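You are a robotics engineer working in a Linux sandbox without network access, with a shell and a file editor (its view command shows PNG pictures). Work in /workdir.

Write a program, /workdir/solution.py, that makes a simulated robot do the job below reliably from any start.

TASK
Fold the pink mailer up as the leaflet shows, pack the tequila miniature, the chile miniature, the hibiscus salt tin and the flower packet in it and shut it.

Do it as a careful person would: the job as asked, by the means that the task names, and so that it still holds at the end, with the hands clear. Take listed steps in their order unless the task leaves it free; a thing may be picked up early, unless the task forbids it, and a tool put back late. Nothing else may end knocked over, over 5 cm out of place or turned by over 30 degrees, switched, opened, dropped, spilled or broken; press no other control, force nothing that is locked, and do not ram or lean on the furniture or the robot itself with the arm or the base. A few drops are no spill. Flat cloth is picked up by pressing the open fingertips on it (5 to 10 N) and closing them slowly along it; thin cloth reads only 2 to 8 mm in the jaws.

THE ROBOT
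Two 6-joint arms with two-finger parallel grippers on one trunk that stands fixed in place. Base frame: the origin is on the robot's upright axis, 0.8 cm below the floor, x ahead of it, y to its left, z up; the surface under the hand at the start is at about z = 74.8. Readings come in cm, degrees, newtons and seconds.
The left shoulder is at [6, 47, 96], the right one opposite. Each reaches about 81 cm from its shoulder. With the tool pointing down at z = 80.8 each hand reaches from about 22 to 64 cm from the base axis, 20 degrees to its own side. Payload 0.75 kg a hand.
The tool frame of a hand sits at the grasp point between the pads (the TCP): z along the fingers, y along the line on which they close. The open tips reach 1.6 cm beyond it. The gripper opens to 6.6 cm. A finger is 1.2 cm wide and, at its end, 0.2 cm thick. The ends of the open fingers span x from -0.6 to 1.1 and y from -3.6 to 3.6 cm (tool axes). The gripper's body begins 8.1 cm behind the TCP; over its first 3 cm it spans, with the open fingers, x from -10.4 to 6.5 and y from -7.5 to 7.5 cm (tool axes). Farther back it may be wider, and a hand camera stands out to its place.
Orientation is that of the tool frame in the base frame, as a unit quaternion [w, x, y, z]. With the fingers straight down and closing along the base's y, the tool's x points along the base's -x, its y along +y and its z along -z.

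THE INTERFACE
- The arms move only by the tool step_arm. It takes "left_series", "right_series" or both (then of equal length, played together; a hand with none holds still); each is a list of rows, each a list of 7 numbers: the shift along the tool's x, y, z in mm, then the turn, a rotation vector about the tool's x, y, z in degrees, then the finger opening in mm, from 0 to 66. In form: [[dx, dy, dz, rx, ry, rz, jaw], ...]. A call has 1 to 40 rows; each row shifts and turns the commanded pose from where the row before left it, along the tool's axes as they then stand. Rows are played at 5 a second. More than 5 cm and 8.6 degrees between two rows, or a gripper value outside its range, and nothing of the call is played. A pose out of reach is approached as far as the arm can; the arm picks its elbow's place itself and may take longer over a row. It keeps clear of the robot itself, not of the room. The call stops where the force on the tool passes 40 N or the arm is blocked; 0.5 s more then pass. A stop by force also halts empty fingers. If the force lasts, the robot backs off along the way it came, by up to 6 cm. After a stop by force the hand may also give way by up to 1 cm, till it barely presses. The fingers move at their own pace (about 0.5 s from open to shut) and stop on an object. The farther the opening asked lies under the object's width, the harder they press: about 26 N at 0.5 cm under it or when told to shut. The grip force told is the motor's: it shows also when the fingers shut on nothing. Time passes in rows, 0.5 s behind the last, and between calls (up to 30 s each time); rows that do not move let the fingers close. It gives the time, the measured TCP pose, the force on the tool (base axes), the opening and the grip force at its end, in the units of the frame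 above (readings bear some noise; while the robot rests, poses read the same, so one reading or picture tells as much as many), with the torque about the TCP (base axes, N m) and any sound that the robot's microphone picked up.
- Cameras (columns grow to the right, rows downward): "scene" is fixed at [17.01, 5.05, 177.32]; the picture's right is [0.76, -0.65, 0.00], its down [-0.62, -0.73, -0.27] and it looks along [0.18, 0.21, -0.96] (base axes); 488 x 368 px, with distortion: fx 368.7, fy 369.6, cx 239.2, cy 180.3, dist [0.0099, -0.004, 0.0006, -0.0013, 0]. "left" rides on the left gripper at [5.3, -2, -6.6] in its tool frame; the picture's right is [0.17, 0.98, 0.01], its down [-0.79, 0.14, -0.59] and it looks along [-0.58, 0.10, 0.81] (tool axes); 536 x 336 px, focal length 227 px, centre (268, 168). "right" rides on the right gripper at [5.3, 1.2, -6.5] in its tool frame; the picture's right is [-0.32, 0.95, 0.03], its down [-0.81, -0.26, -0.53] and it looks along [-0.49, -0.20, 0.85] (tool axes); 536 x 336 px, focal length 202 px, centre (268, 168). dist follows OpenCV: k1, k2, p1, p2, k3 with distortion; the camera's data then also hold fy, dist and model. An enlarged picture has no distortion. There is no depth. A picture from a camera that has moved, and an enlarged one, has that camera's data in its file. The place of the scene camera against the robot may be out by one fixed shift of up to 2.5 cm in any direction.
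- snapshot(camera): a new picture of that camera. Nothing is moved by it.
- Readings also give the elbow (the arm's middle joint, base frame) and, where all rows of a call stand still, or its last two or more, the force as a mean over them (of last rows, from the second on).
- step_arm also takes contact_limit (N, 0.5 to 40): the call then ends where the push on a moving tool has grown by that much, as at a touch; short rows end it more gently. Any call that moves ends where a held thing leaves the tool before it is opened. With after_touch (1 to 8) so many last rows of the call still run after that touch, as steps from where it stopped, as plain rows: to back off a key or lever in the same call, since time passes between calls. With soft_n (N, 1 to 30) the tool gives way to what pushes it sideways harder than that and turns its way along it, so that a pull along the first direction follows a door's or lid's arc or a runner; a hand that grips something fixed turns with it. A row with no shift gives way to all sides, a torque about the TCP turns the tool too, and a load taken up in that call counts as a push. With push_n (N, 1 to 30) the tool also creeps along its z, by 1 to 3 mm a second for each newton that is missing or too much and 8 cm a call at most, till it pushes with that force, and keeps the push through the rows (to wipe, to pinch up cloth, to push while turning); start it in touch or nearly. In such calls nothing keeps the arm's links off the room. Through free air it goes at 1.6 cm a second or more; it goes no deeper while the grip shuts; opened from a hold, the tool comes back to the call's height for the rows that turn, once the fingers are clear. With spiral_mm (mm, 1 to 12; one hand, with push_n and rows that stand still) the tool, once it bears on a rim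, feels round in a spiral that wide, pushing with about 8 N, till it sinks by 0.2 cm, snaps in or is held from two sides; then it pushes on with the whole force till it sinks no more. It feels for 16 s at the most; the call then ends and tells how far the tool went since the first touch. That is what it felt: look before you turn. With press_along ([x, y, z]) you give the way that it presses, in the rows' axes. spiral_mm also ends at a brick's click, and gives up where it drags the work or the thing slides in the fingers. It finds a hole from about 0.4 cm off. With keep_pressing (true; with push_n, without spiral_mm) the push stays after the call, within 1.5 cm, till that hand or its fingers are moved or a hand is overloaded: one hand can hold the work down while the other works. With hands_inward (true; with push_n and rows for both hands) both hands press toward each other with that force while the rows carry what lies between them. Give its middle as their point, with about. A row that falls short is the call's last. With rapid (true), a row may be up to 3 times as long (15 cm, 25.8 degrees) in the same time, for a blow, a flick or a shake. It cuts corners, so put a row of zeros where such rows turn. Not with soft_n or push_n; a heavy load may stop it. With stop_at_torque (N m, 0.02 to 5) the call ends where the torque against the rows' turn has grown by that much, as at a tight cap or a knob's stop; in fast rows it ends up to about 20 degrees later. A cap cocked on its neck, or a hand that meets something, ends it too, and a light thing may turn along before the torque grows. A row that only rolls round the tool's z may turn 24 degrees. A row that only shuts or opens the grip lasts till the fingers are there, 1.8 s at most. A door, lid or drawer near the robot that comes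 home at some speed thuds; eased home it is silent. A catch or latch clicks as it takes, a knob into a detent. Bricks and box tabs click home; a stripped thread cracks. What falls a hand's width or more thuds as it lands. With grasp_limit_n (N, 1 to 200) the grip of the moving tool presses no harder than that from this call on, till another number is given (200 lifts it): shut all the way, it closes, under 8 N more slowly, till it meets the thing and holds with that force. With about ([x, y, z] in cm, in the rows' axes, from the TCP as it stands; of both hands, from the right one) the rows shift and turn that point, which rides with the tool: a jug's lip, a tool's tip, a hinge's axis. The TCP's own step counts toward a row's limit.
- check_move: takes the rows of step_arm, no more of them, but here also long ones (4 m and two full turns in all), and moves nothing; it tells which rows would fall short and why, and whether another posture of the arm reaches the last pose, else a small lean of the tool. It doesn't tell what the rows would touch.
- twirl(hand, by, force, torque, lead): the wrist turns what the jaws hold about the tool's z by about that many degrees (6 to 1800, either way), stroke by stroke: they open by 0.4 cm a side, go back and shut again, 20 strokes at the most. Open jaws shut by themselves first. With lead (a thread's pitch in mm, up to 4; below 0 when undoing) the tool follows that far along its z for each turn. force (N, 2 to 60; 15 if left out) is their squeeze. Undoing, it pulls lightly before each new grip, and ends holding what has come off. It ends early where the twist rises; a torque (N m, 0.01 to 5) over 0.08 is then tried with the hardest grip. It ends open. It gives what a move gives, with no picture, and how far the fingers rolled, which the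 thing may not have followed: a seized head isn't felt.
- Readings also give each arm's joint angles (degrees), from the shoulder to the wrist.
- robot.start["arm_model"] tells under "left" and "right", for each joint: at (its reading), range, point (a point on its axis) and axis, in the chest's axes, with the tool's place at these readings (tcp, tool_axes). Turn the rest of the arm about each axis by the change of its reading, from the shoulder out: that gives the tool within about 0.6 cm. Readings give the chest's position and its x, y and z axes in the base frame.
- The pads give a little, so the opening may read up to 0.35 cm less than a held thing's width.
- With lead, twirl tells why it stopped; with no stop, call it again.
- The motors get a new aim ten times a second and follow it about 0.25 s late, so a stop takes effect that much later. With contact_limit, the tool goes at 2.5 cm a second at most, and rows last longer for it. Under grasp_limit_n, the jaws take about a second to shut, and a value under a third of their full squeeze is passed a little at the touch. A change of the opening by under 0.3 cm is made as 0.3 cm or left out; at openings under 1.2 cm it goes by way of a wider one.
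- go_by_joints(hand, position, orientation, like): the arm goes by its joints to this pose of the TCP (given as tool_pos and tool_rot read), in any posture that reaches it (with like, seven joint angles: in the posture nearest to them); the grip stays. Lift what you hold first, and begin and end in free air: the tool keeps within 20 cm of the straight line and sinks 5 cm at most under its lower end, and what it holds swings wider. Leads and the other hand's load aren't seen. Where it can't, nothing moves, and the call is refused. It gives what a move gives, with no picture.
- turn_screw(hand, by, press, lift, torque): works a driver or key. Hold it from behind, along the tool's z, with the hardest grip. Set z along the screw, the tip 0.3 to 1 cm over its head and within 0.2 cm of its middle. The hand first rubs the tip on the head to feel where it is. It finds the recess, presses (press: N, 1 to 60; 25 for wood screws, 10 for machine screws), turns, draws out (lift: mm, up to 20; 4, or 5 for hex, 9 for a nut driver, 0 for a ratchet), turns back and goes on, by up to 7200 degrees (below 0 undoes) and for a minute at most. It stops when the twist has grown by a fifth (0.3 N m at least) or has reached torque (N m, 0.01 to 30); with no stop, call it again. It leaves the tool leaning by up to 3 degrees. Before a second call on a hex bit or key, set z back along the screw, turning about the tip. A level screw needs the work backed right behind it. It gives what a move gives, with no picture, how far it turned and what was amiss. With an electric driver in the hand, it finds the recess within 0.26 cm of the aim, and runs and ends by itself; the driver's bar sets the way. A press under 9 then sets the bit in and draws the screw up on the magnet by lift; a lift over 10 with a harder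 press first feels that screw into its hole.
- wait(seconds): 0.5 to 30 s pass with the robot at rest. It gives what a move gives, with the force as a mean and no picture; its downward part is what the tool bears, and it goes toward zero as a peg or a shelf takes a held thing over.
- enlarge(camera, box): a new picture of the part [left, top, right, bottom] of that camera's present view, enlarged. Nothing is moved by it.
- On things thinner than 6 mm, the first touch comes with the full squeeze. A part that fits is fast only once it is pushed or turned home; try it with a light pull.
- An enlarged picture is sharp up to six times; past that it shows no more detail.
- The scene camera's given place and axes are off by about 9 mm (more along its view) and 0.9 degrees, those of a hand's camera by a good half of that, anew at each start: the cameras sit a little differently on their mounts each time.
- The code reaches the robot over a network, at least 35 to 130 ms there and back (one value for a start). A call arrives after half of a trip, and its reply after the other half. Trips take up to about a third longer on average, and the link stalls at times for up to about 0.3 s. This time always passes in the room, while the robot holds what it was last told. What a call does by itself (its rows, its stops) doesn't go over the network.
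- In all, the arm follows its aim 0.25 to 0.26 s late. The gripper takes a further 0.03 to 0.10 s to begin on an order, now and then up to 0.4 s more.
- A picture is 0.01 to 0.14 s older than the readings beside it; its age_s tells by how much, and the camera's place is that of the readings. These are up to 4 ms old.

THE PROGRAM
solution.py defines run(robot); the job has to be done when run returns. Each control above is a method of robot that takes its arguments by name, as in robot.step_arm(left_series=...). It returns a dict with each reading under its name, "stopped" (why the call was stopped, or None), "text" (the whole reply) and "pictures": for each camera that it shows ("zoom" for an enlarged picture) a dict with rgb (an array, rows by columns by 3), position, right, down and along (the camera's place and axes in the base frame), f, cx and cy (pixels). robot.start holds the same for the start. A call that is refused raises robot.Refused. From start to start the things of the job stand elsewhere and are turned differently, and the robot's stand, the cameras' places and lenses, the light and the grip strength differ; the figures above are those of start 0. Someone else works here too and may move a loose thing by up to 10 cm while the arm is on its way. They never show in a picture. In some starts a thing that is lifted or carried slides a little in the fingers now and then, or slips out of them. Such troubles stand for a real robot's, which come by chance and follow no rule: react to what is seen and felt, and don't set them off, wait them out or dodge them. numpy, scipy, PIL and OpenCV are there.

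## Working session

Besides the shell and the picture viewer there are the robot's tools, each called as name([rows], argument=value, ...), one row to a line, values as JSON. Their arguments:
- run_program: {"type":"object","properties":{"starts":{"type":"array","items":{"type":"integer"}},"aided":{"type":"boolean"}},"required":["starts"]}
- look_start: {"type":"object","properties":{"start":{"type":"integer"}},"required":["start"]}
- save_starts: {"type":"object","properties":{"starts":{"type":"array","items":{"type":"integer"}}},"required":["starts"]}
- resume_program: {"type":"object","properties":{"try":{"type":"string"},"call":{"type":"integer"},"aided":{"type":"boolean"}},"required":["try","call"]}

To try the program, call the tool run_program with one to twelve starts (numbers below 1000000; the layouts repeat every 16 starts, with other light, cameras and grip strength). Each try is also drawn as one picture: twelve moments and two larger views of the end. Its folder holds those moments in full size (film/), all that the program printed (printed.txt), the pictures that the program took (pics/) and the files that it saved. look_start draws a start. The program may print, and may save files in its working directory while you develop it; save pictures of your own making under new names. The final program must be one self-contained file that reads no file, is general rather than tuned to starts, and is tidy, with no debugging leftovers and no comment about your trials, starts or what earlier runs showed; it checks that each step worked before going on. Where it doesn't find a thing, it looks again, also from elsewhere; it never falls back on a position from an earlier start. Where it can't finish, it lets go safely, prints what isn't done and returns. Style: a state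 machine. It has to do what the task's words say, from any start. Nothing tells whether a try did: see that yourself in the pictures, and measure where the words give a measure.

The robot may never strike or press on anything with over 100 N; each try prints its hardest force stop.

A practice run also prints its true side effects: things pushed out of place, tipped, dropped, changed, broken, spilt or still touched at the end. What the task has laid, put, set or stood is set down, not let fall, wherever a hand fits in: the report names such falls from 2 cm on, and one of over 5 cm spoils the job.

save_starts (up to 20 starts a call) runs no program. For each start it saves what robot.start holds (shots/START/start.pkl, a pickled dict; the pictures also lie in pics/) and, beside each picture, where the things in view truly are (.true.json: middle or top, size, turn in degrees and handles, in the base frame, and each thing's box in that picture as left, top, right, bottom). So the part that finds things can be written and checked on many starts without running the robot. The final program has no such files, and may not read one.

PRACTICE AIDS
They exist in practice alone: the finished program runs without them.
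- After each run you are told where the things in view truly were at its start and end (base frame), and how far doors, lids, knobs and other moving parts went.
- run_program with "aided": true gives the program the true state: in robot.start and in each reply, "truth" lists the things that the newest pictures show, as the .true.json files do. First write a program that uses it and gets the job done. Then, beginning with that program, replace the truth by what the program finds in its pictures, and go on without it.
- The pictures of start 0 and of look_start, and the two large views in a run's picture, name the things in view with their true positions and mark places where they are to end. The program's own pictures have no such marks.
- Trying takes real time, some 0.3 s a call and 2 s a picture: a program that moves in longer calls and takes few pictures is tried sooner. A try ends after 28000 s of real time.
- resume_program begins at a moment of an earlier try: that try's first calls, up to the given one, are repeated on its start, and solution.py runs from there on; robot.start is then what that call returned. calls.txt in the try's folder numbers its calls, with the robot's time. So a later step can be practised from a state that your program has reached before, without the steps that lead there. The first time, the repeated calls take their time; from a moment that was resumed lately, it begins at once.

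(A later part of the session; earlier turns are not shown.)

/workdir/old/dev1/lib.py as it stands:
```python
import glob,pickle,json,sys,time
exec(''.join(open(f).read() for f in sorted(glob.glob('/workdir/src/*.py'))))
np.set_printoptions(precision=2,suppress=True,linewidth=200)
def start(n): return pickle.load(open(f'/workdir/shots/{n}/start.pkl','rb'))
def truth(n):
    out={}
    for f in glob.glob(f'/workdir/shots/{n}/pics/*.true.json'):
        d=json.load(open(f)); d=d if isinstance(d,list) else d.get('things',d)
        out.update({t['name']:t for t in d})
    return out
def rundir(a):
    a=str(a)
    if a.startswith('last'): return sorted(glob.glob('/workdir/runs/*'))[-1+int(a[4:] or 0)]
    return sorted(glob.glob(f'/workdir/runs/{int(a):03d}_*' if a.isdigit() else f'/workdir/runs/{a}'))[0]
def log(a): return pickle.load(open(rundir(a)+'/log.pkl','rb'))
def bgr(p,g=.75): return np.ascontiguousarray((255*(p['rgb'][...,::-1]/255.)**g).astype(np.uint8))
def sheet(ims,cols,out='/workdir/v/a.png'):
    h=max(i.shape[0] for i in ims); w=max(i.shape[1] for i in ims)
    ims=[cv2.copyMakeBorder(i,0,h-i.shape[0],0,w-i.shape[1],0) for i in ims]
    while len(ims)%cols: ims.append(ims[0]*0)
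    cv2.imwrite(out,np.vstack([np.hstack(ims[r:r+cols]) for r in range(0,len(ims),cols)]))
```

```bash
cd /workdir && cat src/31_view.py src/34_items.py dev/hooks.py dev/common.py dev/x30.py dev/sub.py
```

```text
# ---------------------------------------------------------------- pictures

CARD_REDNESS = 0.55


def tones(rgb):
    """Brightness, redness and blueness, as logarithms."""
    return np.log(rgb + 5) @ np.array([[0.13, 1, 0], [0.14, -1, -1], [0.13, 0, 1]], np.float32)


def table_tone(pictures_and_poses):
    """A camera's tone of the table round the flat blank."""
    ring = []
    for picture, T in pictures_and_poses:
        inner, outer = (sample(smooth(picture), pixels(picture, apply(T, RIM + by * RIM_NORMALS))[None])[0] for by in (-0.7, 1.2))
        ring += list(tones(outer)[((tones(inner) - tones(outer))[:, 1] > 0.42) & (outer.min(1) > 20)])
    return np.median(ring, 0)


class Eye:
    """A camera at its true pose, with balls that fill the robot as it then stands."""

    def __init__(self, picture, camera, centres, radii):
        self.picture, self.origin, self.inverse = picture, camera[:3, 3], inv(camera)
        self.size = vec(*picture['rgb'].shape[1::-1])
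        apart = norm(centres - self.origin, axis=1) > radii + 1.3
        self.centres, self.radii = centres[apart] - self.origin, radii[apart]

    def pixels(self, points):
        return pixels(self.picture, apply(self.inverse, points))

    def shows(self, points):
        """Which of the points lie in the picture and not behind the robot."""
        at = self.pixels(points)
        shown = ((at > 3) & (at < self.size - 4)).all(-1) & (apply(self.inverse, points)[..., 2] > 1.5)
        rays = points[shown] - self.origin
        depth = norm(rays, axis=1)
        along = ((rays / depth[:, None]) @ self.centres.T).astype(np.float32)
        grazing = np.sqrt((self.centres ** 2).sum(1) - (1.1 * self.radii + 0.1) ** 2)
        crossings = np.sort((np.array(Room.TRUNK)[:, None] - self.origin) / (rays + 1e-9), 0)
        enter, leave = crossings[0].max(1), crossings[1].min(1)
        shown[shown] = ~((along > grazing) & (along < depth[:, None] + self.radii)).any(1) & ~((enter < leave) & (leave > 0) & (enter < 1))
        return shown

    def worth(self, points):
        """How well level things at these points are seen, from 0 to 1."""
        rays = points - self.origin
        return self.shows(points) * (rays[..., 2] / norm(rays, axis=-1)) ** 4

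    def shadow(self, box, shrink=1, names=PANELS):
        """The pixels that the mailer covers."""
        mask = np.zeros(np.ceil(self.size[::-1] / shrink).astype(int), np.uint8)
        for name in names:
            corners = apply(self.inverse @ box.frames[name], PANELS[name].solid)
            ahead = corners[:, 2] > 1
            if not ahead.all():
                a, b = corners[ahead][:, None], corners[~ahead][None]
                corners = np.vstack([corners[ahead], (a + (b - a) * ((a[..., 2:] - 1) / (a - b)[..., 2:])).reshape(-1, 3)])
            if len(corners):
                at = (pixels(self.picture, corners) + 0.5) / shrink - 0.5
                cv2.fillConvexPoly(mask, cv2.convexHull(np.round(at * 8).astype(np.int32)), 1, shift=3)
        return mask


class View(Eye):
    """What an eye saw, in tones against the table's."""

    def __init__(self, picture, camera, centres, radii, table):
        super().__init__(picture, camera, centres, radii)
        self.image = smooth(picture)
        self.tones = tones(self.image) - table
        self.neutral = math.exp(table[1] + 0.25)

    def focus(self, box):
        """Mark the pixels in which the robot does not hide the mailer, and those of them that are surely pink or surely table."""
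        self.distance = norm(self.origin - box.place[:3, 3]) + 5
        u, v = (np.arange(1.5, size, 4) - self.picture[centre] for size, centre in zip(self.size, ('cx', 'cy')))
        rays = lattice(u, v, self.picture['f']).transpose(1, 0, 2)
        shown = self.shows(apply(inv(self.inverse), rays * self.distance / norm(rays, axis=2)[..., None]))
        self.clear = cv2.resize(shown.astype(np.uint8), self.size.astype(int))
        bright, red, _ = cv2.split(self.tones.astype(np.float32))
        self.signs = self.clear * (ramp(red, 0.42, 0.5) * ramp(bright, -0.4, -0.25) - ramp(red, 0.15, 0.08))

    def cover(self, box):
        """How much pink the mailer covers, less how much table, in square centimetres."""
        return (self.shadow(box) * self.signs).sum() * (self.distance / self.picture['f']) ** 2


# ---------------------------------------------------------------- the things to pack

class Plan:
    """Views laid together on the level of the things' tops, within reach of a frame."""

    def __init__(self, views, frame, reach, step, box):
        self.frame, self.step = frame, step
        self.grid = apply(frame, lattice(*[step * np.arange(-n, n + 1) for n in np.ceil((vec(*reach) + 5.7) / step)], Item.HEIGHT - 0.2))
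        sums = np.zeros((*self.grid.shape[:2], 5), np.float32)
        for view in views:
            at, weight = view.pixels(self.grid), view.worth(self.grid)
            seen = sample(view.tones, at)
            if box.holds(frame):
                seen[(abs(seen[..., 1] - CARD_REDNESS) < 0.2) & (abs(seen[..., 2] - 0.15) < 0.15)] = 0
            else:
                weight *= 1 - sample(cv2.dilate(view.shadow(box), np.ones((5, 5))), at)
            seen[..., 0] -= cv2.GaussianBlur(weight * seen[..., 0], (0, 0), 5 / step) / (cv2.GaussianBlur(weight, (0, 0), 5 / step) + 1e-6)
            seen[..., 0] = np.clip(seen[..., 0], -0.06 - np.maximum(seen[..., 1] - 0.25, 0), np.clip(2 * seen[..., 1] - 0.15, 0.04, 0.3))
            seen[..., 1] = np.minimum(seen[..., 1], 0.85)
            sums += weight[..., None] * np.dstack([seen, (seen ** 2).sum(2), np.ones(weight.shape)])
        sums /= sums[..., 4:] + 0.01
        self.image, self.energy, self.weight = sums[..., :3].copy(), sums[..., 3].copy(), sums[..., 4].copy()


class Item:
    """A thing to pack. Its frame lies under its middle, with x along its length.

    Its look is a list of patches (from x, to x, half width or None if round, tones)."""

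    HEIGHT = 1.85

    def __init__(self, name, length, width, squeeze, look):
        self.name, self.length, self.width, self.squeeze, self.look = name, length, width, squeeze, look
        self.round = length == width
        self.outline = lattice(*np.outer((length, width), (-0.5, -0.25, 0, 0.25, 0.5)), 0).reshape(-1, 3) * (0.85 if self.round else 1)
        self.place, self.loose, self.stack = None, False, None

    def distances(self, points, place=None):
        local = abs(apply(inv(self.place if place is None else place), points))
        if self.round:
            local[:, 0], local[:, 1] = norm(local[:, :2], axis=1), 0
        return norm(np.maximum(local - [self.length / 2, self.width / 2, self.HEIGHT], 0), axis=1)

    def grasps(self, lean, cant):
        """Tip poses in its frame; the hand leans away from its camera and is canted to one jaw."""
        return [pose((0, 0, 0.5 + abs(cant) / 40), pointing(turn, 90 - lean, 180) @ rot(X * cant)) for turn in range(0, 360, 30 if self.round else 180)]

    def drawing(self, yaw, step):
        """Its tones from above, and the area that is compared."""
        count = 2 * math.ceil((self.length / 2 + 1.5) / step) + 1
        ticks = (np.arange(3 * count) - (3 * count - 1) / 2) * step / 3
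        x, y, _ = (lattice(ticks, ticks, 0) @ rot(Z * yaw)).transpose(2, 0, 1)
        image = np.zeros((*x.shape, 4), np.float32)
        for low, high, half, tone in self.look:
            along = abs(x - (low + high) / 2)
            out = np.hypot(along, y) - (high - low) / 2 if half is None else np.maximum(along - (high - low) / 2, abs(y) - half)
            image[out < 0, :3], image[out < 1.2, 3] = tone, 1
        image = cv2.resize(image, (count, count), interpolation=cv2.INTER_AREA)
        return image[..., :3].copy(), image[..., 3].copy()

    def matches(self, plan, yaws, allowed=None, count=1):
        """Its likeliest poses on a plan, each with its likeness (1 at best)."""
        maps = []
        for yaw in [0] if self.round else yaws:
            drawing, area = self.drawing(yaw, plan.step)
            own = (drawing ** 2).sum(2)
            both, theirs, shown = (cv2.matchTemplate(a, b, cv2.TM_CCORR) for a, b in ((plan.image, drawing), (plan.energy, area), (plan.weight, own)))
            maps.append((2 * both / (theirs + np.maximum(shown, 0.75 * own.sum()))).ravel())
        half = len(area) // 2
        points = plan.grid[half:-half, half:-half].reshape(-1, 3) - (self.HEIGHT - 0.2) * plan.frame[:3, 2]
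        likeness, found = np.max(maps, 0) * (1 if allowed is None else allowed(points)), []
        for _ in range(count):
            i = likeness.argmax()
            yaw = 0 if self.round else yaws[np.argmax(maps, 0)[i]]
            found.append((likeness[i], pose(points[i], plan.frame[:3, :3] @ rot(Z * yaw))))
            likeness[norm(points - points[i], axis=1) < 4.2] = -1
        return found

    def refine(self, views, rough, box):
        return self.matches(Plan(views, rough, (0.8, 0.8), 0.1, box), np.arange(-10, 11, 2))[0]


YAWS = np.arange(0, 360, 15)


def find_items(items, views, frame, reach, box, allowed=None):
    """A likeness and a pose for each item, no two of them on the same spot."""
    plan = Plan(views, frame, reach, 0.4, box)
    found = sorted(((*match, i) for i, item in enumerate(items) for match in item.matches(plan, YAWS, allowed, len(items))), key=lambda f: -f[0])
    table, poses = np.full((len(items), len(found)), -9.0), {}
    for likeness, place, i in found[::-1]:
        spot = next(k for k, other in enumerate(found) if close(place, other[1], 3.8))
        table[i, spot], poses[i, spot] = likeness, place
    return [items[i].refine(views, poses.get((i, spot), frame), box) for i, spot in zip(*linear_sum_assignment(table, maximize=True))]


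def things():
    cap = (2.9, 4.25, 0.75, (-0.08, 0.42, -0.8))
    return [Item('tequila miniature', 8.3, 4.0, 12, [(-4.1, 2.2, 2, (-0.06, 0, 0.03)), (-3.25, 1.45, 1.6, (0.01, -0.44, 0.1)), cap]),
            Item('chile miniature', 8.3, 4.0, 12, [(-4.1, 2.2, 2, (-0.23, 0.48, -0.05)), (-3.25, 1.45, 1.6, (-0.03, 0.48, -0.15)), cap]),
            Item('hibiscus salt tin', 4.85, 4.85, 8, [(-2.4, 2.4, None, (0.14, 0.35, 0.05))]),
            Item('flower packet', 6.4, 4.4, 5, [(-3.2, 3.2, 2.2, (0, 0.8, 0.34)), (-0.6, 1.8, None, (0.25, 0.45, 0.1))])]

# ---- development only
import pickle, os, time, traceback, glob
np.set_printoptions(precision=2,suppress=True,linewidth=220)
_OUT=None; LOG=[]; DRY=False
def note(*a,share=None):
    global _OUT,SHARE
    if share is not None: SHARE=share; return
    if _OUT is None: _OUT=open('out.txt','w')
    print(*[round(x,2) if isinstance(x,float) else x for x in a],file=_OUT,flush=True)
class Spy:
    def __init__(s,robot): s.r=robot; s.start=robot.start; s.Refused=robot.Refused; s.n=0; s.truth={}; s.fresh={}; s.clock=0; s.tag=''; s.job=None; s.eat(robot.start)
    def eat(s,r):
        s.clock=r.get('clock',s.clock); s.fresh={t['name'].replace('pink mailer ',''):t for t in r.get('truth') or []}; s.truth.update(s.fresh)
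    def __getattr__(s,name):
        def call(**k):
            s.n+=1; r=getattr(s.r,name)(**k); s.eat(r)
            for l in r['text'].split('\n'):
                if ('reach' in l or not l.startswith(('left','right','clock','chest','stops so','hardest'))) and name not in('snapshot','enlarge','check_move') : note('   >>',s.n,l)
            for c,p in (r.get('pictures') or {}).items():
                j=s.job; cam=k.get('camera',c)
                LOG.append(dict(tag=f'{s.tag} #{s.n}',cam=cam,pic=p,truth=dict(s.fresh),box=(j.box.place,dict(j.box.angles)) if hasattr(j,'box') else None,fix=getattr(j,'scene_fix',None),
                   arms={a.hand:dict(q=a.q+a.offset,tip=a.tip,opening=a.opening,camera=a.camera(p) if a.hand==cam else None) for a in j.arms}))
            return r
        return call
def short(n): return ''.join(w[0] for w in n.split()).upper() if n!='lid' else 'LID'
def angles(j): return ' '.join(f"{short(n)}={t['now']:.0f}" for n,t in sorted(j.robot.fresh.items()) if 'now' in t and abs(t['now'])>=1)
def state(j,tag=''):
    B=inv(j.box.place); t=j.robot.fresh.get('pink mailer')
    note(f'[{j.robot.n} {j.robot.clock:.0f}s] {tag}:',*[f"{a.hand[0]} {apply(B,a.tip[:3,3]).round(1)} e{(B[:3,:3]@(a.tip[:3,3]-a.aim[:3,3])).round(1)}" for a in j.arms if abs(a.goal-REST[a.hand]).max()>8],'|',angles(j),'|',*((t['centre'],t['yaw'],t['tilt']) if t else ()))
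def peek(j,tag,cams=('scene',),at=(0,3,4),half=25):
    old=j.robot.tag; j.robot.tag=tag; fresh={}
    for c in cams:
        if c=='scene':
            sc=j.robot.start['pictures']['scene']; C=inv(j.scene_fix@camera_pose(sc)); p=apply(C@j.box.place,at); u=pixels(sc,p); w=half*sc['f']/p[2]
            j.robot.enlarge(camera='scene',box=[int(v) for v in np.clip([u[0]-w,u[1]-w*.75,u[0]+w,u[1]+w*.75],0,[488,368,488,368])])
        else: j.robot.snapshot(camera=c)
        fresh.update(j.robot.fresh)
    j.robot.fresh=fresh; state(j,tag); j.robot.tag=old
def keep(j,name):
    d=dict(j.__dict__); r=d.pop('robot'); arms=[dict(a.__dict__,chain=None) for a in d.pop('arms')]; d['load']=None; d['worker']=getattr(d.get('worker'),'hand','right'); d.pop('left'); d.pop('right'); d['box']=(j.box.place,j.box.angles); d['items']=[i.__dict__ for i in j.items]; d['room']=j.room.__dict__
    pickle.dump((d,arms,r.start,name),open(f'ck_{r.n}.pkl','wb')); note(f'=== {name} at call {r.n}, {r.clock:.0f}s, cpu {time.process_time():.0f}')
    if name==STOP: raise SystemError('stop')
def old_room(d):
    i=3 if len(d['low'])==4 else 2
    return Room(d['turn'],d['near'],d['right'],d['left'],(heading(d['axes'][i][:,0]),d['low'][i,0],d['high'][i,0]))
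def restore(robot,path):
    d,arms,start,name=pickle.load(open(path,'rb')); now=robot.start; robot.start=start; robot.n=int(path.split('_')[-1][:-4])
    j=Job(robot); j.__dict__.update(d); j.box=Mailer(*j.box) if isinstance(j.box,tuple) else Mailer(j.box)
    j.room=old_room(d['room']); j.items=things()
    for i,s in zip(j.items,d['items']): i.__dict__.update(s)
    for a,s in zip(j.arms,arms):
        s.pop('chain'); a.__dict__.update(s)
        if 'duty' not in s and a.push[2]<-5: a.stay()
    j.worker=getattr(j,d.get('worker','right'))
    if 'locked' not in d: j.locked=[n for h in HANDS if j.box.angles[h+' inner wall']>75 for n in OPEN_BOX if not n.startswith(HANDS[h=='left'])]
    if name!='explore': j.choose_spots()
    return j,name
def run(robot):
    robot=Spy(robot)
    try:
        j,name=restore(robot,RESUME) if RESUME else (Job(robot),'calibrate')
        robot.job=j; experiment(j,name)
    except Exception: note(traceback.format_exc())
    finally:
        for e in LOG: e['pic']=dict(e['pic'])
        pickle.dump(LOG,open('log.pkl','wb')); pickle.dump(MOT,open('mot.pkl','wb'))
PIV={'front wall':(0,-5.9),'back wall':(0,5.9),'left outer wall':(-9.87,0),'right outer wall':(9.87,0)}
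FLAT={'left wall top':(-15.93,0),'right wall top':(15.93,0),'left inner wall':(-16.62,0),'right inner wall':(16.62,0)}
def true_box(T):
    m=T['pink mailer']; P=[((0,0),m['centre'])]+[(p,T[n]['pivot']) for n,p in PIV.items() if n in T]
    P+=[(p,T[n]['pivot']) for n,p in FLAT.items() if n in T and T[n]['pivot'][2]<m['centre'][2]+.6]
    ax=[(n,heading(T[n]['axis'])) for n in T if 'axis' in T[n] and (n in PIV or n in FLAT or n in('lid','tuck flap'))]
    def f(x):
        B=flat_pose(x[0],x[1],0,x[2])
        return np.r_[np.concatenate([(apply(B,(*a,0))-b)[:2] for a,b in P])/.03,(x[2]-m['yaw'])/.3,[wrap(x[2]-h,90)/.3 for n,h in ax[:1]]]
    x=least_squares(f,[*m['centre'][:2],m['yaw']]).x
    return flat_pose(x[0],x[1],0,x[2])
def see_truth(j,tag='see',cams=('scene',)):
    peek(j,tag,cams); T=true_box(j.robot.fresh)
    if not hasattr(j,'bridge'): j.bridge=j.box.place@inv(T)
    j.box=j.box.moved(j.bridge@T).bent({n:t['now'] for n,t in j.robot.fresh.items() if 'now' in t})
def closeup(j,arm,finger,tag,half=26):
    if DRY: return
    p=j.robot.start['pictures'][arm.hand]; u=pixels(p,apply(inv(arm.mount@twist(arm.mount_error)),Y*arm.side*finger*(arm.opening/2+.2)))
    j.robot.tag=tag; j.robot.enlarge(camera=arm.hand,box=[int(v) for v in (u[0]-half*1.4,u[1]-half,u[0]+half*1.4,u[1]+half)])

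MOT=[]
_take=Body.take
def take(self,reply):
    q0=[a.q for a in self.arms]; _take(self,reply)
    MOT.append([dict(n=self.robot.n,q0=p,q=a.q,cmd=a.chain.ik(a.told@Chain.TIP,a.q)[0],goal=a.goal-a.offset,lead=a.lead,bias=a.bias,play=a.play,push=a.push,force=a.force,torque=reply[a.hand+'_torque']) for a,p in zip(self.arms,q0)])
Body.take=take
_look=Sight.look
def look(j,loose=(),held=(),slack=1):
    named={**dict(held),**dict(loose)}
    if DRY: j.box=j.box.bent(named); return
    import sys; tag=sys._getframe(1).f_code.co_name; j.robot.tag=tag; n0=len(LOG); was=j.box; j.box=j.box.bent(named)
    try: _look(j,loose,held,slack)
    finally:
        j.robot.tag=''; fresh={}; err=''; A=j.box.angles
        for e in LOG[n0:]: fresh.update(e['truth']); e.update(look=n0,moved=dict(loose),slack=slack,locked=list(j.locked),fit=(j.box.place,dict(A)))
        if 'pink mailer' in fresh:
            T=true_box(fresh)
            if not hasattr(j,'bridge'): j.bridge=was.place@inv(T)
            j.real={**getattr(j,'real',was.angles),**{n:t['now'] for n,t in fresh.items() if 'now' in t}}
            for e in LOG[n0:]: e.update(true=(j.bridge@T,dict(j.real)))
            e=untwist(inv(j.bridge@T)@j.box.place); err=f'| err {e[0]:+.2f} {e[1]:+.2f} {e[5]:+.1f} '+' '.join(f'{short(n)}{v-j.real[n]:+.0f}' for n,v in A.items() if abs(v-j.real[n])>(3 if n in loose else 6) and n not in j.locked)
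        ch=' '.join(f"{short(n)}={v:.0f}" for n,v in A.items() if n in named or abs(v-was.angles[n])>=4)
        note(f'[{j.robot.n}] {tag}:',ch,'|',untwist(inv(was.place)@j.box.place)[[0,1,5]].round(1),f'{SHARE:.2f}',err)
Job.look=look
STOP=None
def experiment(j,name):
    j.work(globals().get('FIRST') or name)
FIRST=None
def sub(p,*pairs):
    import glob
    p=glob.glob('/workdir/src/'+p+'*')[0] if p[0].isdigit() else '/workdir/'+p
    s=open(p).read()
    for a,b in zip(pairs[::2],pairs[1::2]):
        if isinstance(a,tuple):
            i=s.index(a[0]); k=s.index(a[1],i) if a[1] else len(s); s=s[:i]+b+s[k:]
        else:
            assert s.count(a)==1,(s.count(a),a); s=s.replace(a,b)
    open(p,'w').write(s)
```

```bash
cd /workdir && ls runs | tail -12 && grep -n -E "===|wall |drag|TROUBLE|clicks|roll_side|raise_side" runs/076_start3/out.txt | cut -c1-170 | sed -n 1,70p; cat dev/scoops.py; cat src/36_track.py
```

```text
075_start6
075_start9
076_start0
076_start1
076_start10
076_start13
076_start14
076_start2
076_start3
076_start5
076_start7
076_start8
2:=== explore at call 41, 75s, cpu 6
6:=== clear at call 63, 105s, cpu 10
15:=== clear at call 80, 132s, cpu 11
16:=== place at call 80, 132s, cpu 11
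31:=== place at call 120, 195s, cpu 14
32:=== lift_lid at call 120, 195s, cpu 14
40:=== front_wall at call 144, 225s, cpu 16
49:=== back_wall at call 179, 275s, cpu 23
54:=== turn at call 203, 349s, cpu 32
60:=== turn at call 226, 372s, cpu 33
62:=== front_ear at call 229, 372s, cpu 33
67:=== back_ear at call 252, 418s, cpu 35
71:=== raise_side at call 268, 458s, cpu 38
82:[301] raise_side: ROW=33 RWT=26 RIW=23 | [-0.3  0.4  0.5] 0.64 | err +0.07 -0.02 -0.1 RWT-12 RIW+13
83:[306] raise_side: RFE=90 RBE=91 ROW=90 RWT=71 RIW=17 | [-0.1 -0.  -0. ] 0.66 | err -0.06 -0.04 -0.3 RWT-7 RIW+8
84:=== roll_side at call 306, 528s, cpu 49
86:  wall 2.26 [ 9.29 -1.09  1.74]
87:  wall 2.08 [ 9.53 -0.99  1.85]
88:  wall 1.95 [ 9.61 -0.89  1.82]
89:  wall 1.86 [ 9.65 -0.83  1.79]
90:  wall 1.58 [ 9.73 -0.74  1.75]
91:TROUBLE roll_side the right inner wall does not go down
94:[344] raise_side: RFE=90 RBE=90 ROW=80 RWT=73 RIW=35 | [-0.   0.  -0.1] 0.68 | err +0.02 +0.03 -0.1 RFE-41 RWT-13 RIW+14
95:=== roll_side at call 344, 589s, cpu 65
96:  wall 0.0 [ 8.14 -0.92  6.06]
97:  wall 0.0 [ 8.02 -0.78  6.05]
99:TROUBLE roll_side stopped in row 8 (right hand): the force on the tool passed its limit at 44 N (the readings are from after the stop); the commanded pose is now the m
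102:[370] raise_side: RFE=90 RBE=90 ROW=80 RWT=74 RIW=21 | [ 0.1 -0.1 -0.1] 0.62 | err -0.01 +0.00 -0.1 RWT+15 RIW-17
103:=== roll_side at call 370, 638s, cpu 82
105:  wall 0.84 [ 9.84 -1.33  1.1 ]
107:  drag 0.93 [ 9.85 -1.24  0.7 ]
108:[382] roll_side: FW=87 BW=90 ROW=89 RWT=80 RIW=99 | [ 0.2 -0.1  0.1] 0.73 | err -0.08 -0.00 -0.0 
109:[389] roll_side: RWT=83 RIW=97 | [0.  0.  0.1] 0.75 | err -0.07 +0.02 +0.1 RIW+5
110:  clicks 2 9.37
111:=== front_ear at call 389, 659s, cpu 84
115:=== back_ear at call 408, 697s, cpu 86
117:=== raise_side at call 415, 723s, cpu 87
123:[438] raise_side: LOW=32 LWT=24 LIW=23 | [ 0.5  0.5 -0.1] 0.69 | err +0.03 +0.01 +0.1 LWT-13 LIW+14
124:[443] raise_side: LFE=90 LBE=90 LOW=90 LWT=71 LIW=17 | [-0.   0.   0.1] 0.62 | err +0.01 -0.04 +0.4 LWT-6 LIW+7
125:=== roll_side at call 443, 773s, cpu 95
126:  wall 2.01 [ 9.04 -1.44  1.83]
127:  wall 1.27 [ 9.4  -1.45  1.81]
128:  drag 1.3 [ 9.46 -1.4   1.04]
129:  wall 0.84 [ 9.65 -1.53  1.32]
131:  drag 0.93 [ 9.64 -1.5   1.06]
132:[464] roll_side: FW=89 BW=90 LWT=80 LIW=99 | [-0.2 -0.1 -0.2] 0.68 | err +0.02 +0.03 +0.3 
133:[472] roll_side: LWT=83 LIW=98 | [-0.  -0.  -0.2] 0.68 | err -0.00 +0.02 +0.1 
134:  clicks 2 9.47
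135:=== shift_box at call 472, 808s, cpu 96
138:=== pack at call 484, 821s, cpu 97
146:=== pack at call 502, 849s, cpu 98
154:=== pack at call 525, 886s, cpu 99
162:=== pack at call 546, 918s, cpu 100
170:=== pack at call 568, 952s, cpu 100
172:=== wings at call 572, 956s, cpu 101
176:=== tuck at call 583, 972s, cpu 102
182:=== lead_in at call 619, 1030s, cpu 106
184:=== shut at call 629, 1052s, cpu 109
187:=== done at call 642, 1088s, cpu 111
exec(open('/workdir/dev/lib.py').read())
for r in runs_of(*sys.argv[1:]):
    T=open(rundir(r)+'/out.txt').read().split('\n'); M={m[0]['n']:m for m in pickle.load(open(rundir(r)+'/mot.pkl','rb'))}; L={int(e['tag'].split('#')[1]):e for e in log(r) if 'true' in e}; st=''
    for i,l in enumerate(T):
        if l.startswith('==='): st=l.split()[1]
        if 'raise_edge:' in l:
            n=int(l[1:l.index(']')]); B=inv(L[n]['true'][0])[:3,:3]; mv=list(L[n]['moved'])[0]; h=0 if mv=='lid' or 'left' in mv else 1
            seat=[t for t in T[:i] if 'seat' in t][-1]; up=[t for t in T[:i] if '  up' in t][-1]
            print(r[:3],r[9:],mv[:5],seat[7:],'F',(B@M[n-5][h]['force']).round(),up.split()[-1],l.split(':')[1].split('|')[0])


# ---------------------------------------------------------------- following the mailer through its folds

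NAMES = list(PANELS)
PARENTS = np.array([NAMES.index(panel.parent or 'floor') for panel in PANELS.values()])
CARRIED_BY = np.linalg.matrix_power(np.eye(len(NAMES)) + np.eye(len(NAMES))[PARENTS], 3) > 0
VIEW_ERROR = (0.1, 0.1, 0.1, 0.3, 0.3, 0.3)    # of a calibrated camera's place and turn


def panel_borders():
    """Points on the cut edges and creases of the flat blank: place, outward normal, panel, and whether it is a crease."""
    borders = []
    for i, panel in enumerate(PANELS.values()):
        for point, normal in zip(*rim([panel.corners], 0.6)):
            crease = i > 0 and abs((point - panel.pivot) @ panel.way) < 0.01
            if crease or min(other.beside(point + 0.05 * normal) for other in PANELS.values() if other is not panel) > 0:
                borders.append((point - CARD / 2 * Z, normal, i, crease))
    return [np.array(column) for column in zip(*borders)]


BORDER, BORDER_NORMALS, BORDER_PANELS, CREASED = panel_borders()


def first_hits(box, origin, points):
    """The panel that each ray through a point meets first, or -1, and how far beyond the point that is."""
    start, local = box.local(origin[None]), box.local(points)
    level = np.where(start[..., 2] > 0, 0, -CARD)
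    reach = (level - start[..., 2]) / (local[..., 2] - start[..., 2] + 1e-9)
    hits = start + (local - start) * reach[..., None]
    reach[(reach < 0) | (np.array([panel.beside(p) for panel, p in zip(PANELS.values(), hits)]) > 0)] = np.inf
    return np.where(np.isinf(reach.min(0)), -1, reach.argmin(0)), (reach.min(0) - 1) * norm(points - origin, axis=1)


def visible_edges(view, box):
    """The border points that the view should show, their panels, the way across each in the picture, and what changes there.

    That is 0 where the pink ends, and 1 or -1 where it gets darker or lighter."""
    frames = np.array(list(box.frames.values()))
    upper = np.sign(box.local(view.origin[None])[:, 0, 2] + CARD / 2)
    facing = frames[:, :3, 2] * upper[:, None]
    own, parent, F = BORDER_PANELS, PARENTS[BORDER_PANELS], frames[BORDER_PANELS]
    points, outward = (np.einsum('nij,nj->ni', F[:, :3, :3], v) for v in (BORDER, BORDER_NORMALS))
    rays = points + F[:, :3, 3] - view.origin
    pixel = norm(rays, axis=1)[:, None] / view.picture['f']
    across = np.cross(np.cross(F[:, :3, 2], outward), rays)
    across *= (np.sign((across * outward).sum(1)) / norm(across, axis=1))[:, None]
    mitre = (facing[own] + facing[parent]) / np.maximum(1 + (facing[own] * facing[parent]).sum(1), 0.5)[:, None]
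    skin = np.where(CREASED[:, None], np.where((upper[own] == upper[parent])[:, None], mitre, across), facing[own])
    points = view.origin + rays + CARD / 2 * skin
    before, ahead = first_hits(box, view.origin, points - 2 * pixel * across)
    behind, beyond = first_hits(box, view.origin, points + 2 * pixel * across)
    cut = ~CREASED & (-CARD * (facing[own] * across).sum(1) > 1.5 * pixel[:, 0])
    ends = (behind < 0) | (cut & (beyond > 0.2))
    shading = np.where(ends, 0, np.round(np.clip(facing[own, 2], 0, 1) - np.clip(facing[behind, 2], 0, 1)))
    kept = (before == own) & (beyond > -0.6) & (ends | (shading != 0)) & (apply(view.inverse, points)[:, 2] > 1.5)
    kept &= sample(view.clear, view.pixels(points)[None])[0] > 0
    return points[kept], own[kept], across[kept], shading[kept]


def edge_slopes(view, box, points, panels, across):
    """Where edge points show, their normals there, and how far they move along these with the mailer's pose, its folds and the view's errors."""
    at = view.pixels(points)
    lens = np.stack([view.pixels(points + 0.01 * axis) - at for axis in (X, Y, Z)], 2) / 0.01
    along = np.einsum('nij,nj->ni', lens, np.cross(across, points - view.origin))
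    normal = along[:, ::-1] * [1, -1] / norm(along, axis=1)[:, None]
    slope = np.einsum('ni,nij->nj', normal, lens)
    sign = np.sign((slope * across).sum(1))[:, None]

    def turning(axis, pivot):
        return np.radians(np.cross(axis, points - pivot) * slope).sum(1)

    middle = box.place[:3, 3]
    folds = [turning(box.frames[name][:3, :3] @ panel.axis, apply(box.frames[name], panel.pivot)) for name, panel in PANELS.items()]
    centre = view.origin if norm(view.origin - middle) < 60 else middle
    return at, sign * normal, sign * np.c_[slope[:, :2], turning(Z, middle), (np.transpose(folds) * CARRIED_BY[panels])[:, 1:]], \
        sign * np.c_[slope, np.transpose([turning(axis, centre) for axis in (X, Y, Z)])]


def edge_offsets(view, at, normal, shading, spread):
    """How far along their normals the edges are seen from where they are expected, and how sure that is."""
    ticks = np.arange(-15, 16) * np.maximum(spread / 4, 0.5)[:, None]
    probes = at[:, None] + ticks[..., None] * normal[:, None]
    rgb, tone = sample(view.image, probes), sample(view.tones, probes)
    red, inner, outer = rgb[..., 0] - rgb[..., 1], tone[:, :-7, 1], np.minimum(tone[:, 7:, 1], tone[:, 5:-2, 1])
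    ending = (-np.diff(red)[:, 3:-3] / (abs(red[:, :-7] - red[:, 7:]) + 5)
              * ramp(inner, 0.15, 0.45) * ramp(inner - outer, 0.06, 0.18) * ramp(outer, 0.6, 0.45) * ramp(tone[:, :-7, 0], -0.8, -0.5))
    dimming = -np.diff(tone[..., 0])[:, 3:-3] * 6 * ramp(np.minimum(inner, outer), 0.3, 0.42) * (shading * (spread < 8))[:, None]
    ticks = (ticks[:, 3:-4] + ticks[:, 4:-3]) / 2
    clear = sample(view.clear, probes[:, 4:-3])
    mass = np.maximum(np.where(shading[:, None] == 0, ending, dimming) - 0.02, 0) * clear * np.exp(-0.5 * (ticks / spread[:, None]) ** 2)
    total = mass.sum(1) + 1e-9
    return (mass * ticks).sum(1) / total, total ** 2 / (total ** 2 + 0.25 ** 2)


def fit_mailer(views, guess, doubt, expected, leeway):
    """Fit the mailer to the edges in the views, from a guess that may be off by doubt; its state should be within leeway of expected.

    Gives the merit of the fit, the share of its edges that were found, and the mailer."""
    spread, doubt = (np.r_[sizes, np.tile(VIEW_ERROR, len(views))] for sizes in (leeway, doubt))
    state, errors, doubt = guess.state, np.zeros((len(views), 6)), np.diag(doubt ** 2)
    for _ in range(9):
        box, found = guess.posed(state), [[0]]
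        strain = np.r_[wrap(expected - state), -errors.ravel()] / spread
        stiffness = 1 / (1 + strain ** 2 / 9)
        information, pull = np.diag(stiffness / spread ** 2), stiffness * strain / spread
        for i, view in enumerate(views):
            points, panels, across, shading = visible_edges(view, box)
            if len(points):
                at, normal, by_state, by_error = edge_slopes(view, box, points, panels, across)
                J = np.c_[by_state, np.kron(np.eye(len(views))[i], by_error)]
                noise = np.hypot(1, 0.05 * norm(by_error[:, :3], axis=1))
                unsure = np.sqrt(((J @ doubt) * J).sum(1) + noise ** 2)
                miss, trust = edge_offsets(view, at + normal * (by_error @ errors[i])[:, None], normal, shading, 1.5 * unsure)
                weight = trust / (2 * noise ** 2 + unsure ** 2)
                information += J.T * weight @ J
                pull += J.T @ (weight * miss)
                found.append(trust / (1 + (miss / noise / 1.5) ** 2))
        step = np.linalg.solve(information + 0.1 * inv(doubt), pull)
        state, errors = state + step[:len(state)], errors + step[len(state):].reshape(-1, 6)
        doubt = 0.35 * doubt + 0.65 * inv(information + inv(doubt))
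    found = np.concatenate(found)
    merit = (found - 0.35).sum() + 0.4 * sum(view.cover(box) for view in views) - np.minimum(9 * np.log1p(strain ** 2 / 9), 10).sum()
    return merit, found.mean(), guess.posed(state)


def search_mailer(views, box):
    """The mailer moved to where its faces best cover what is pink."""
    flat = lattice(np.arange(-22, 23, 2.2), np.arange(-11, 29, 2.2), 0).reshape(-1, 3)
    points = np.vstack([apply(inv(box.place) @ box.frames[name], flat[panel.beside(flat) < 0]) for name, panel in PANELS.items()])
    shifts = lattice(*[np.arange(-15, 16.0)] * 2, 0).reshape(-1, 1, 3)

    def best(turn):
        place = box.place @ flat_pose(0, 0, 0, turn)
        cover = sum(sample(view.signs, view.pixels(apply(place, points) + shifts)).sum(1) for view in views)
        return cover.max(), turn, shifted(place, shifts[cover.argmax(), 0])

    return box.moved(max(map(best, range(-60, 61, 5)))[2])


def track_mailer(views, box, leeway):
    """The best of several fits: from where the mailer should be, from where it seems to be, and from all angles of its loose creases."""
    def best(fits, guesses, most):
        return max(fits + [fit_mailer(views, guess, np.minimum(leeway, most), box.state, leeway) for guess in guesses], key=lambda fit: fit[0])

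    for view in views:
        view.focus(box)
    near = np.r_[0.2, 0.2, 0.6, np.full(len(NAMES) - 1, 4)]
    fit = best([best([], [box], near)], [box], 99)
    if fit[1] < 0.5:
        fit = best([fit], [search_mailer(views, box)], 99)
    for name, play in sorted(zip(NAMES[1:], leeway[3:]), key=lambda crease: -crease[1]):
        if play > (1 if fit[1] < 0.4 else 5):
            fit = best([fit], [fit[2].bent({name: angle}) for angle in range(0, 150, 12)], near)
    return fit
```

```bash
cd /workdir && mkdir -p old/v8 && cp -r src old/v8/ && export OMP_NUM_THREADS=1 && python3 dev/scoops.py 076 | sort -k3,3 -s | cut -c1-90
```

```text
076 0 front [-0.1  -0.25] F [ -4. -15.  10.] -1.09  FW=2 
076 0 front [-0.11 -0.24] F [ -3. -15.  11.] -0.09  FW=18 
076 1 front [-0.01 -0.27] F [ -2. -13.  10.] -1.1  FW=-1 
076 1 front [-0.01 -0.27] F [ 0. -5. 10.] -1.08  FW=-1 
076 1 front [ 0.05 -0.26] F [ -2. -14.  11.] -1.14  FW=-0 
076 1 front [ 0.02 -0.11] F [ -2. -13.  14.] -1.24  FW=1 
076 1 front [-0.02 -0.28] F [ -3. -16.  10.] -0.69  FW=20 
076 10 front [-0.08 -0.18] F [ -2. -14.  11.] -1.08  FW=0 
076 10 front [-0.08 -0.17] F [ -1. -10.  11.] -1.13  FW=3 
076 10 front [-0.05 -0.16] F [ -2. -13.   8.] -0.3  FW=19 
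076 13 front [-0.05 -0.13] F [ -3. -16.  19.] 0.0  FW=3 
076 13 front [-0.04 -0.12] F [ -7. -20.  18.] -0.02  FW=3 
076 13 front [-0.04 -0.12] F [ -3. -13.  17.] -0.14  FW=6 
076 13 front [ 0.04 -0.12] F [ -5. -18.  12.] -0.79  FW=19 
076 14 front [-0.11 -0.29] F [ -3. -16.   9.] -1.11  FW=-0 
076 14 front [-0.11 -0.26] F [ -3. -17.  10.] -1.18  FW=6 
076 14 front [-0.16 -0.28] F [ -3. -17.  11.] -0.55  FW=20 
076 2 front [-0.13 -0.24] F [-0. -7.  9.] -0.08  FW=14 
076 2 front [-0.13 -0.23] F [ -4. -15.   9.] -0.08  FW=18 
076 3 front [-0.11 -0.19] F [ -1. -13.  10.] -0.09  FW=17 
076 5 front [-0.08 -0.26] F [ -2. -12.  10.] -0.14  FW=19 
076 7 front [-0.03 -0.24] F [ -3. -14.  10.] -0.12  FW=16 
076 8 front [-0.06 -0.24] F [ -0. -10.   9.] -0.09  FW=13 
076 8 front [-0.05 -0.25] F [ -3. -15.  12.] -0.11  FW=13 
076 8 front [-0.14 -0.24] F [ -3. -14.  13.] -0.98  FW=24 
076 0 left  [-0.03 -0.21] F [ 1.  6. -2.] -0.67  LWT=5 LIW=6 
076 1 left  [ 0.01 -0.21] F [-3.  4. -1.] -0.6  LWT=7 LIW=10 
076 10 left  [ 0.11 -0.28] F [ 0.  6. -2.] -0.71  LWT=8 LIW=10 
076 13 left  [ 0.2  -0.28] F [-1.  6. -2.] -0.48  LWT=7 LIW=11 
076 14 left  [ 0.07 -0.18] F [ 2.  6. -3.] -0.82  LWT=3 LIW=6 
076 14 left  [-0.01 -0.2 ] F [ 2.  6. -4.] -0.72  LWT=5 LIW=8 
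076 2 left  [ 0.07 -0.27] F [-3.  3. -0.] -0.49  LWT=10 LIW=12 
076 3 left  [ 0.11 -0.21] F [-1.  3. -2.] -0.5  LWT=8 LIW=10 
076 5 left  [ 0.2  -0.12] F [-2.  6. -0.] -0.47  LWT=8 LIW=10 
076 7 left  [ 0.22 -0.2 ] F [-0.  6. -1.] -0.35  LWT=8 LIW=9 
076 8 left  [ 0.05 -0.21] F [-0.  6. -2.] -0.36  LWT=7 LIW=10 
076 0 lid [-0.07 -0.24] F [-3.  7.  7.] -0.36  LID=8 
076 1 lid [ 0.09 -0.18] F [-1.  8.  7.] -0.32  LID=5 
076 10 lid [-0.01 -0.27] F [-2.  6.  5.] -0.22  LID=7 
076 13 lid [-0.03 -0.25] F [-1.  9.  6.] -0.28  LID=7 
076 14 lid [-0.06 -0.16] F [-2.  6. 11.] -0.38  LID=8 
076 2 lid [-0.03 -0.29] F [-1.  8. 10.] -0.58  LID=8 
076 3 lid [-0.04 -0.27] F [-3.  6.  2.] -0.33  LID=8 
076 5 lid [-0.12 -0.11] F [-6.  8. 16.] -0.37  LID=7 
076 7 lid [-0.05 -0.22] F [-4.  8.  9.] -0.23  LID=8 
076 8 lid [-0.11 -0.23] F [-4.  8.  7.] -0.27  LID=9 
076 0 right [ 0.24 -0.25] F [-5.  5. -4.] -0.97  RWT=4 RIW=4 
076 0 right [ 0.11 -0.24] F [-1.  5. -0.] -0.51  RWT=11 RIW=10 
076 1 right [ 0.18 -0.27] F [-4.  7.  0.] -0.82  RWT=8 RIW=11 
076 10 right [ 0.02 -0.2 ] F [-3.  7. -0.] -0.82  RWT=8 RIW=9 
076 13 right [ 0.03 -0.13] F [-2.  7. -1.] -0.7  RWT=7 RIW=11 
076 14 right [-0.11 -0.3 ] F [-4.  6. -4.] -1.06  RWT=5 RIW=2 
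076 14 right [-0.09 -0.27] F [-2.  6.  2.] -0.5  RWT=12 RIW=8 
076 2 right [ 0.09 -0.24] F [-6.  7. -4.] -1.06  RWT=6 RIW=2 
076 2 right [ 0.03 -0.24] F [-1.  5.  4.] -0.5  RWT=13 RIW=9 
076 3 right [ 0.17 -0.13] F [-2.  6. -1.] -0.52  RWT=5 RIW=4 
076 3 right [ 0.01 -0.12] F [-1.  4.  1.] -0.39  RWT=8 RIW=7 
076 5 right [ 0.05 -0.25] F [-6.  5. -6.] -0.98  RWT=4 RIW=4 
076 5 right [ 0.06 -0.23] F [-3.  7. -1.] -0.57  RWT=9 RIW=12 
076 7 right [-0.02 -0.22] F [-1.  6.  0.] -0.75  RWT=9 RIW=9 
076 8 right [ 0.   -0.24] F [-5.  6. -4.] -1.17  RWT=3 RIW=7 
076 8 right [-0.08 -0.21] F [0. 5. 3.] -0.65  RWT=8 RIW=13 
```

```bash
cd /workdir && grep -h -E "^slot|  hold|TROUBLE place" runs/076_start*/out.txt | cut -c1-200; echo; sed -n '/=== place/,/=== lift_lid/p' runs/076_start13/out.txt | cut -c1-220; echo;  sed -n '/=== place/,/=== lift_lid/p' runs/076_start7/out.txt | cut -c1-160
```

```text
slot (-9.2, 3.1, 0, 0, 90, 90, 0) (24, np.float64(0.9767805892779027))
  hold -3 1 [66.7239051280608, 55, 0] 3.36
slot (-9.2, 3.1, 0, 0, 90, -90, 0) (24, 1)
  hold -2 -3 [107.39679620828024, 42, 0] 4.05
slot (-9.2, 3.1, 0, 0, 90, -90, 0) (24, np.float64(0.7951520722933845))
  hold 5 -3 [86.81748290019283, 42, 0] 3.62
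slot (-9.2, 3.1, 0, 0, 90, 90, 0) (24, np.float64(0.9767089393652733))
  hold -3 1 [67.36146450176788, 55, 0] 3.57
TROUBLE place a pose is out of reach
  hold -3 1 [67.36146450176788, 55, 0] 3.57
  hold -5 -3 [107.36146450176788, 42, 0] 4.01
slot (-9.2, 3.1, 0, 0, 90, -90, 0) (24, np.float64(0.9853615742121434))
TROUBLE place the fingertips miss the slot
slot (-9.2, 3.1, 0, 0, 90, -90, 0) (24, np.float64(0.9844948320417377))
  hold 5 -3 [87.39400311893206, 42, 0] 3.66
slot (-9.2, 3.1, 0, 0, 90, -90, 0) (24, np.float64(0.8476072003236524))
  hold 5 -3 [86.21080705741346, 42, 0] 3.65
slot (-9.2, 3.1, 0, 0, 90, 90, 0) (24, np.float64(0.9763179563416916))
  hold -3 1 [67.47530588537506, 55, 0] 3.38
slot (-9.2, 3.1, 0, 0, 90, -90, 0) (24, np.float64(0.8670766352497123))
slot (-9.2, 3.1, 0, 0, 90, 90, 0) (24, np.float64(0.9771881115035885))
  hold -3 1 [67.10844910144377, 55, 0] 3.42
slot (-9.2, 3.1, 0, 0, 90, -90, 0) (24, np.float64(0.963903370089805))
  hold 5 -3 [86.73042478652911, 42, 0] 3.64

=== place at call 82, 140s, cpu 12
slot (-9.2, 3.1, 0, 0, 90, 90, 0) (24, np.float64(0.9767089393652733))
[87] place:  | [ 0.1 -0.  -0. ] 0.71 | err -0.03 +0.05 +0.2 
  tap 1.29 [-8.94  2.87 -0.02]
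[98] place:  | [ 0.2 -0.1 -0.1] 0.71 | err +0.00 +0.05 +0.1 
  tap 0.0 [-9.18  3.11 -0.29]
[108] haul:  | [0.1 0.1 1. ] 0.71 | err -0.08 -0.04 +0.4 
  hauled 0.0 [-9.33  3.16 -0.24]
[112] haul:  | [0.2 0.1 0.1] 0.68 | err -0.02 -0.05 +0.2 
  hauled 0.0 [-9.26  3.14 -0.18]
[116] haul:  | [-0.2 -0.1 -0.4] 0.70 | err -0.02 +0.02 +0.3 
  hauled 0.04 [-9.51  3.48 -0.15]
  hold -3 1 [67.36146450176788, 55, 0] 3.57
   >> 118 right hand out of reach, approached as far as the arm can: row 15 (row 15: the arm would meet the other arm; short by 2.5 cm and 4.0 degrees)
TROUBLE place a pose is out of reach
  hold -3 1 [67.36146450176788, 55, 0] 3.57
   >> 121 right hand out of reach, approached as far as the arm can: row 1 (row 1: the arm would meet the other arm; short by 3.0 cm and 4.0 degrees)
TROUBLE recovering a pose is out of reach
  hold -5 -3 [107.36146450176788, 42, 0] 4.01
  out 1.29 [-9.68  3.26  2.09]
[141] recover:  | [ 0.1 -0.   1.7] 0.70 | err -0.19 -0.14 +0.1 
[145] recover:  | [-0.1 -0.  -0.1] 0.70 | err -0.26 -0.14 -0.2 
=== lift_lid at call 145, 222s, cpu 16

=== place at call 101, 173s, cpu 13
slot (-9.2, 3.1, 0, 0, 90, 90, 0) (24, np.float64(0.9771881115035885))
[106] place:  | [0.  0.  0.2] 0.86 | err -0.05 -0.04 +0.1 
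  tap 1.29 [-9.16  3.12  0.1 ]
[117] place:  | [-0.1  0.  -0. ] 0.85 | err -0.01 -0.02 +0.1 
  tap 1.29 [-9.13  3.16  0.09]
[128] place:  | [-0.1  0.   0. ] 0.85 | err -0.02 -0.03 +0.1 
  tap 1.29 [-8.99  3.17  0.1 ]
[139] place:  | [-0.  0. -0.] 0.85 | err -0.05 -0.02 +0.2 
  tap 1.29 [-8.94  3.21  0.1 ]
[150] place:  | [-0.2  0.   0. ] 0.84 | err -0.06 -0.03 +0.1 
  tap 1.29 [-8.98  3.41  0.11]
[161] place:  | [ 0.1 -0.   0. ] 0.83 | err -0.03 -0.03 +0.0 
  tap 1.29 [-8.95  3.27  0.11]
[172] place:  | [-0.1  0.   0. ] 0.84 | err -0.04 -0.03 +0.1 
  tap 1.29 [-9.17  3.28  0.1 ]
[183] place:  | [ 0. -0.  0.] 0.84 | err -0.03 -0.02 +0.3 
  tap 1.29 [-8.86  3.15  0.1 ]
[194] place:  | [-0.1  0.  -0. ] 0.84 | err -0.01 +0.01 +0.0 
  tap 0.07 [-9.18  3.37 -0.09]
[204] haul:  | [0.1 0.  0.5] 0.84 | err -0.05 -0.01 +0.2 
  hauled 0.07 [-9.22  3.5  -0.1 ]
[208] haul:  | [0.3 0.  0.2] 0.85 | err -0.01 +0.02 -0.0 
  hauled 0.12 [-9.18  3.49 -0.1 ]
[212] haul:  | [ 0.   0.1 -0.1] 0.87 | err +0.02 +0.01 +0.0 
  hauled 0.14 [-9.15  3.46 -0.07]
  hold -3 1 [67.10844910144377, 55, 0] 3.42
  out 1.29 [-9.11  3.7   1.71]
[228] place:  | [ 0.1  0.1 -0.2] 0.85 | err +0.02 -0.09 +0.0 
=== place at call 228, 303s, cpu 17
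=== lift_lid at call 228, 303s, cpu 17
```

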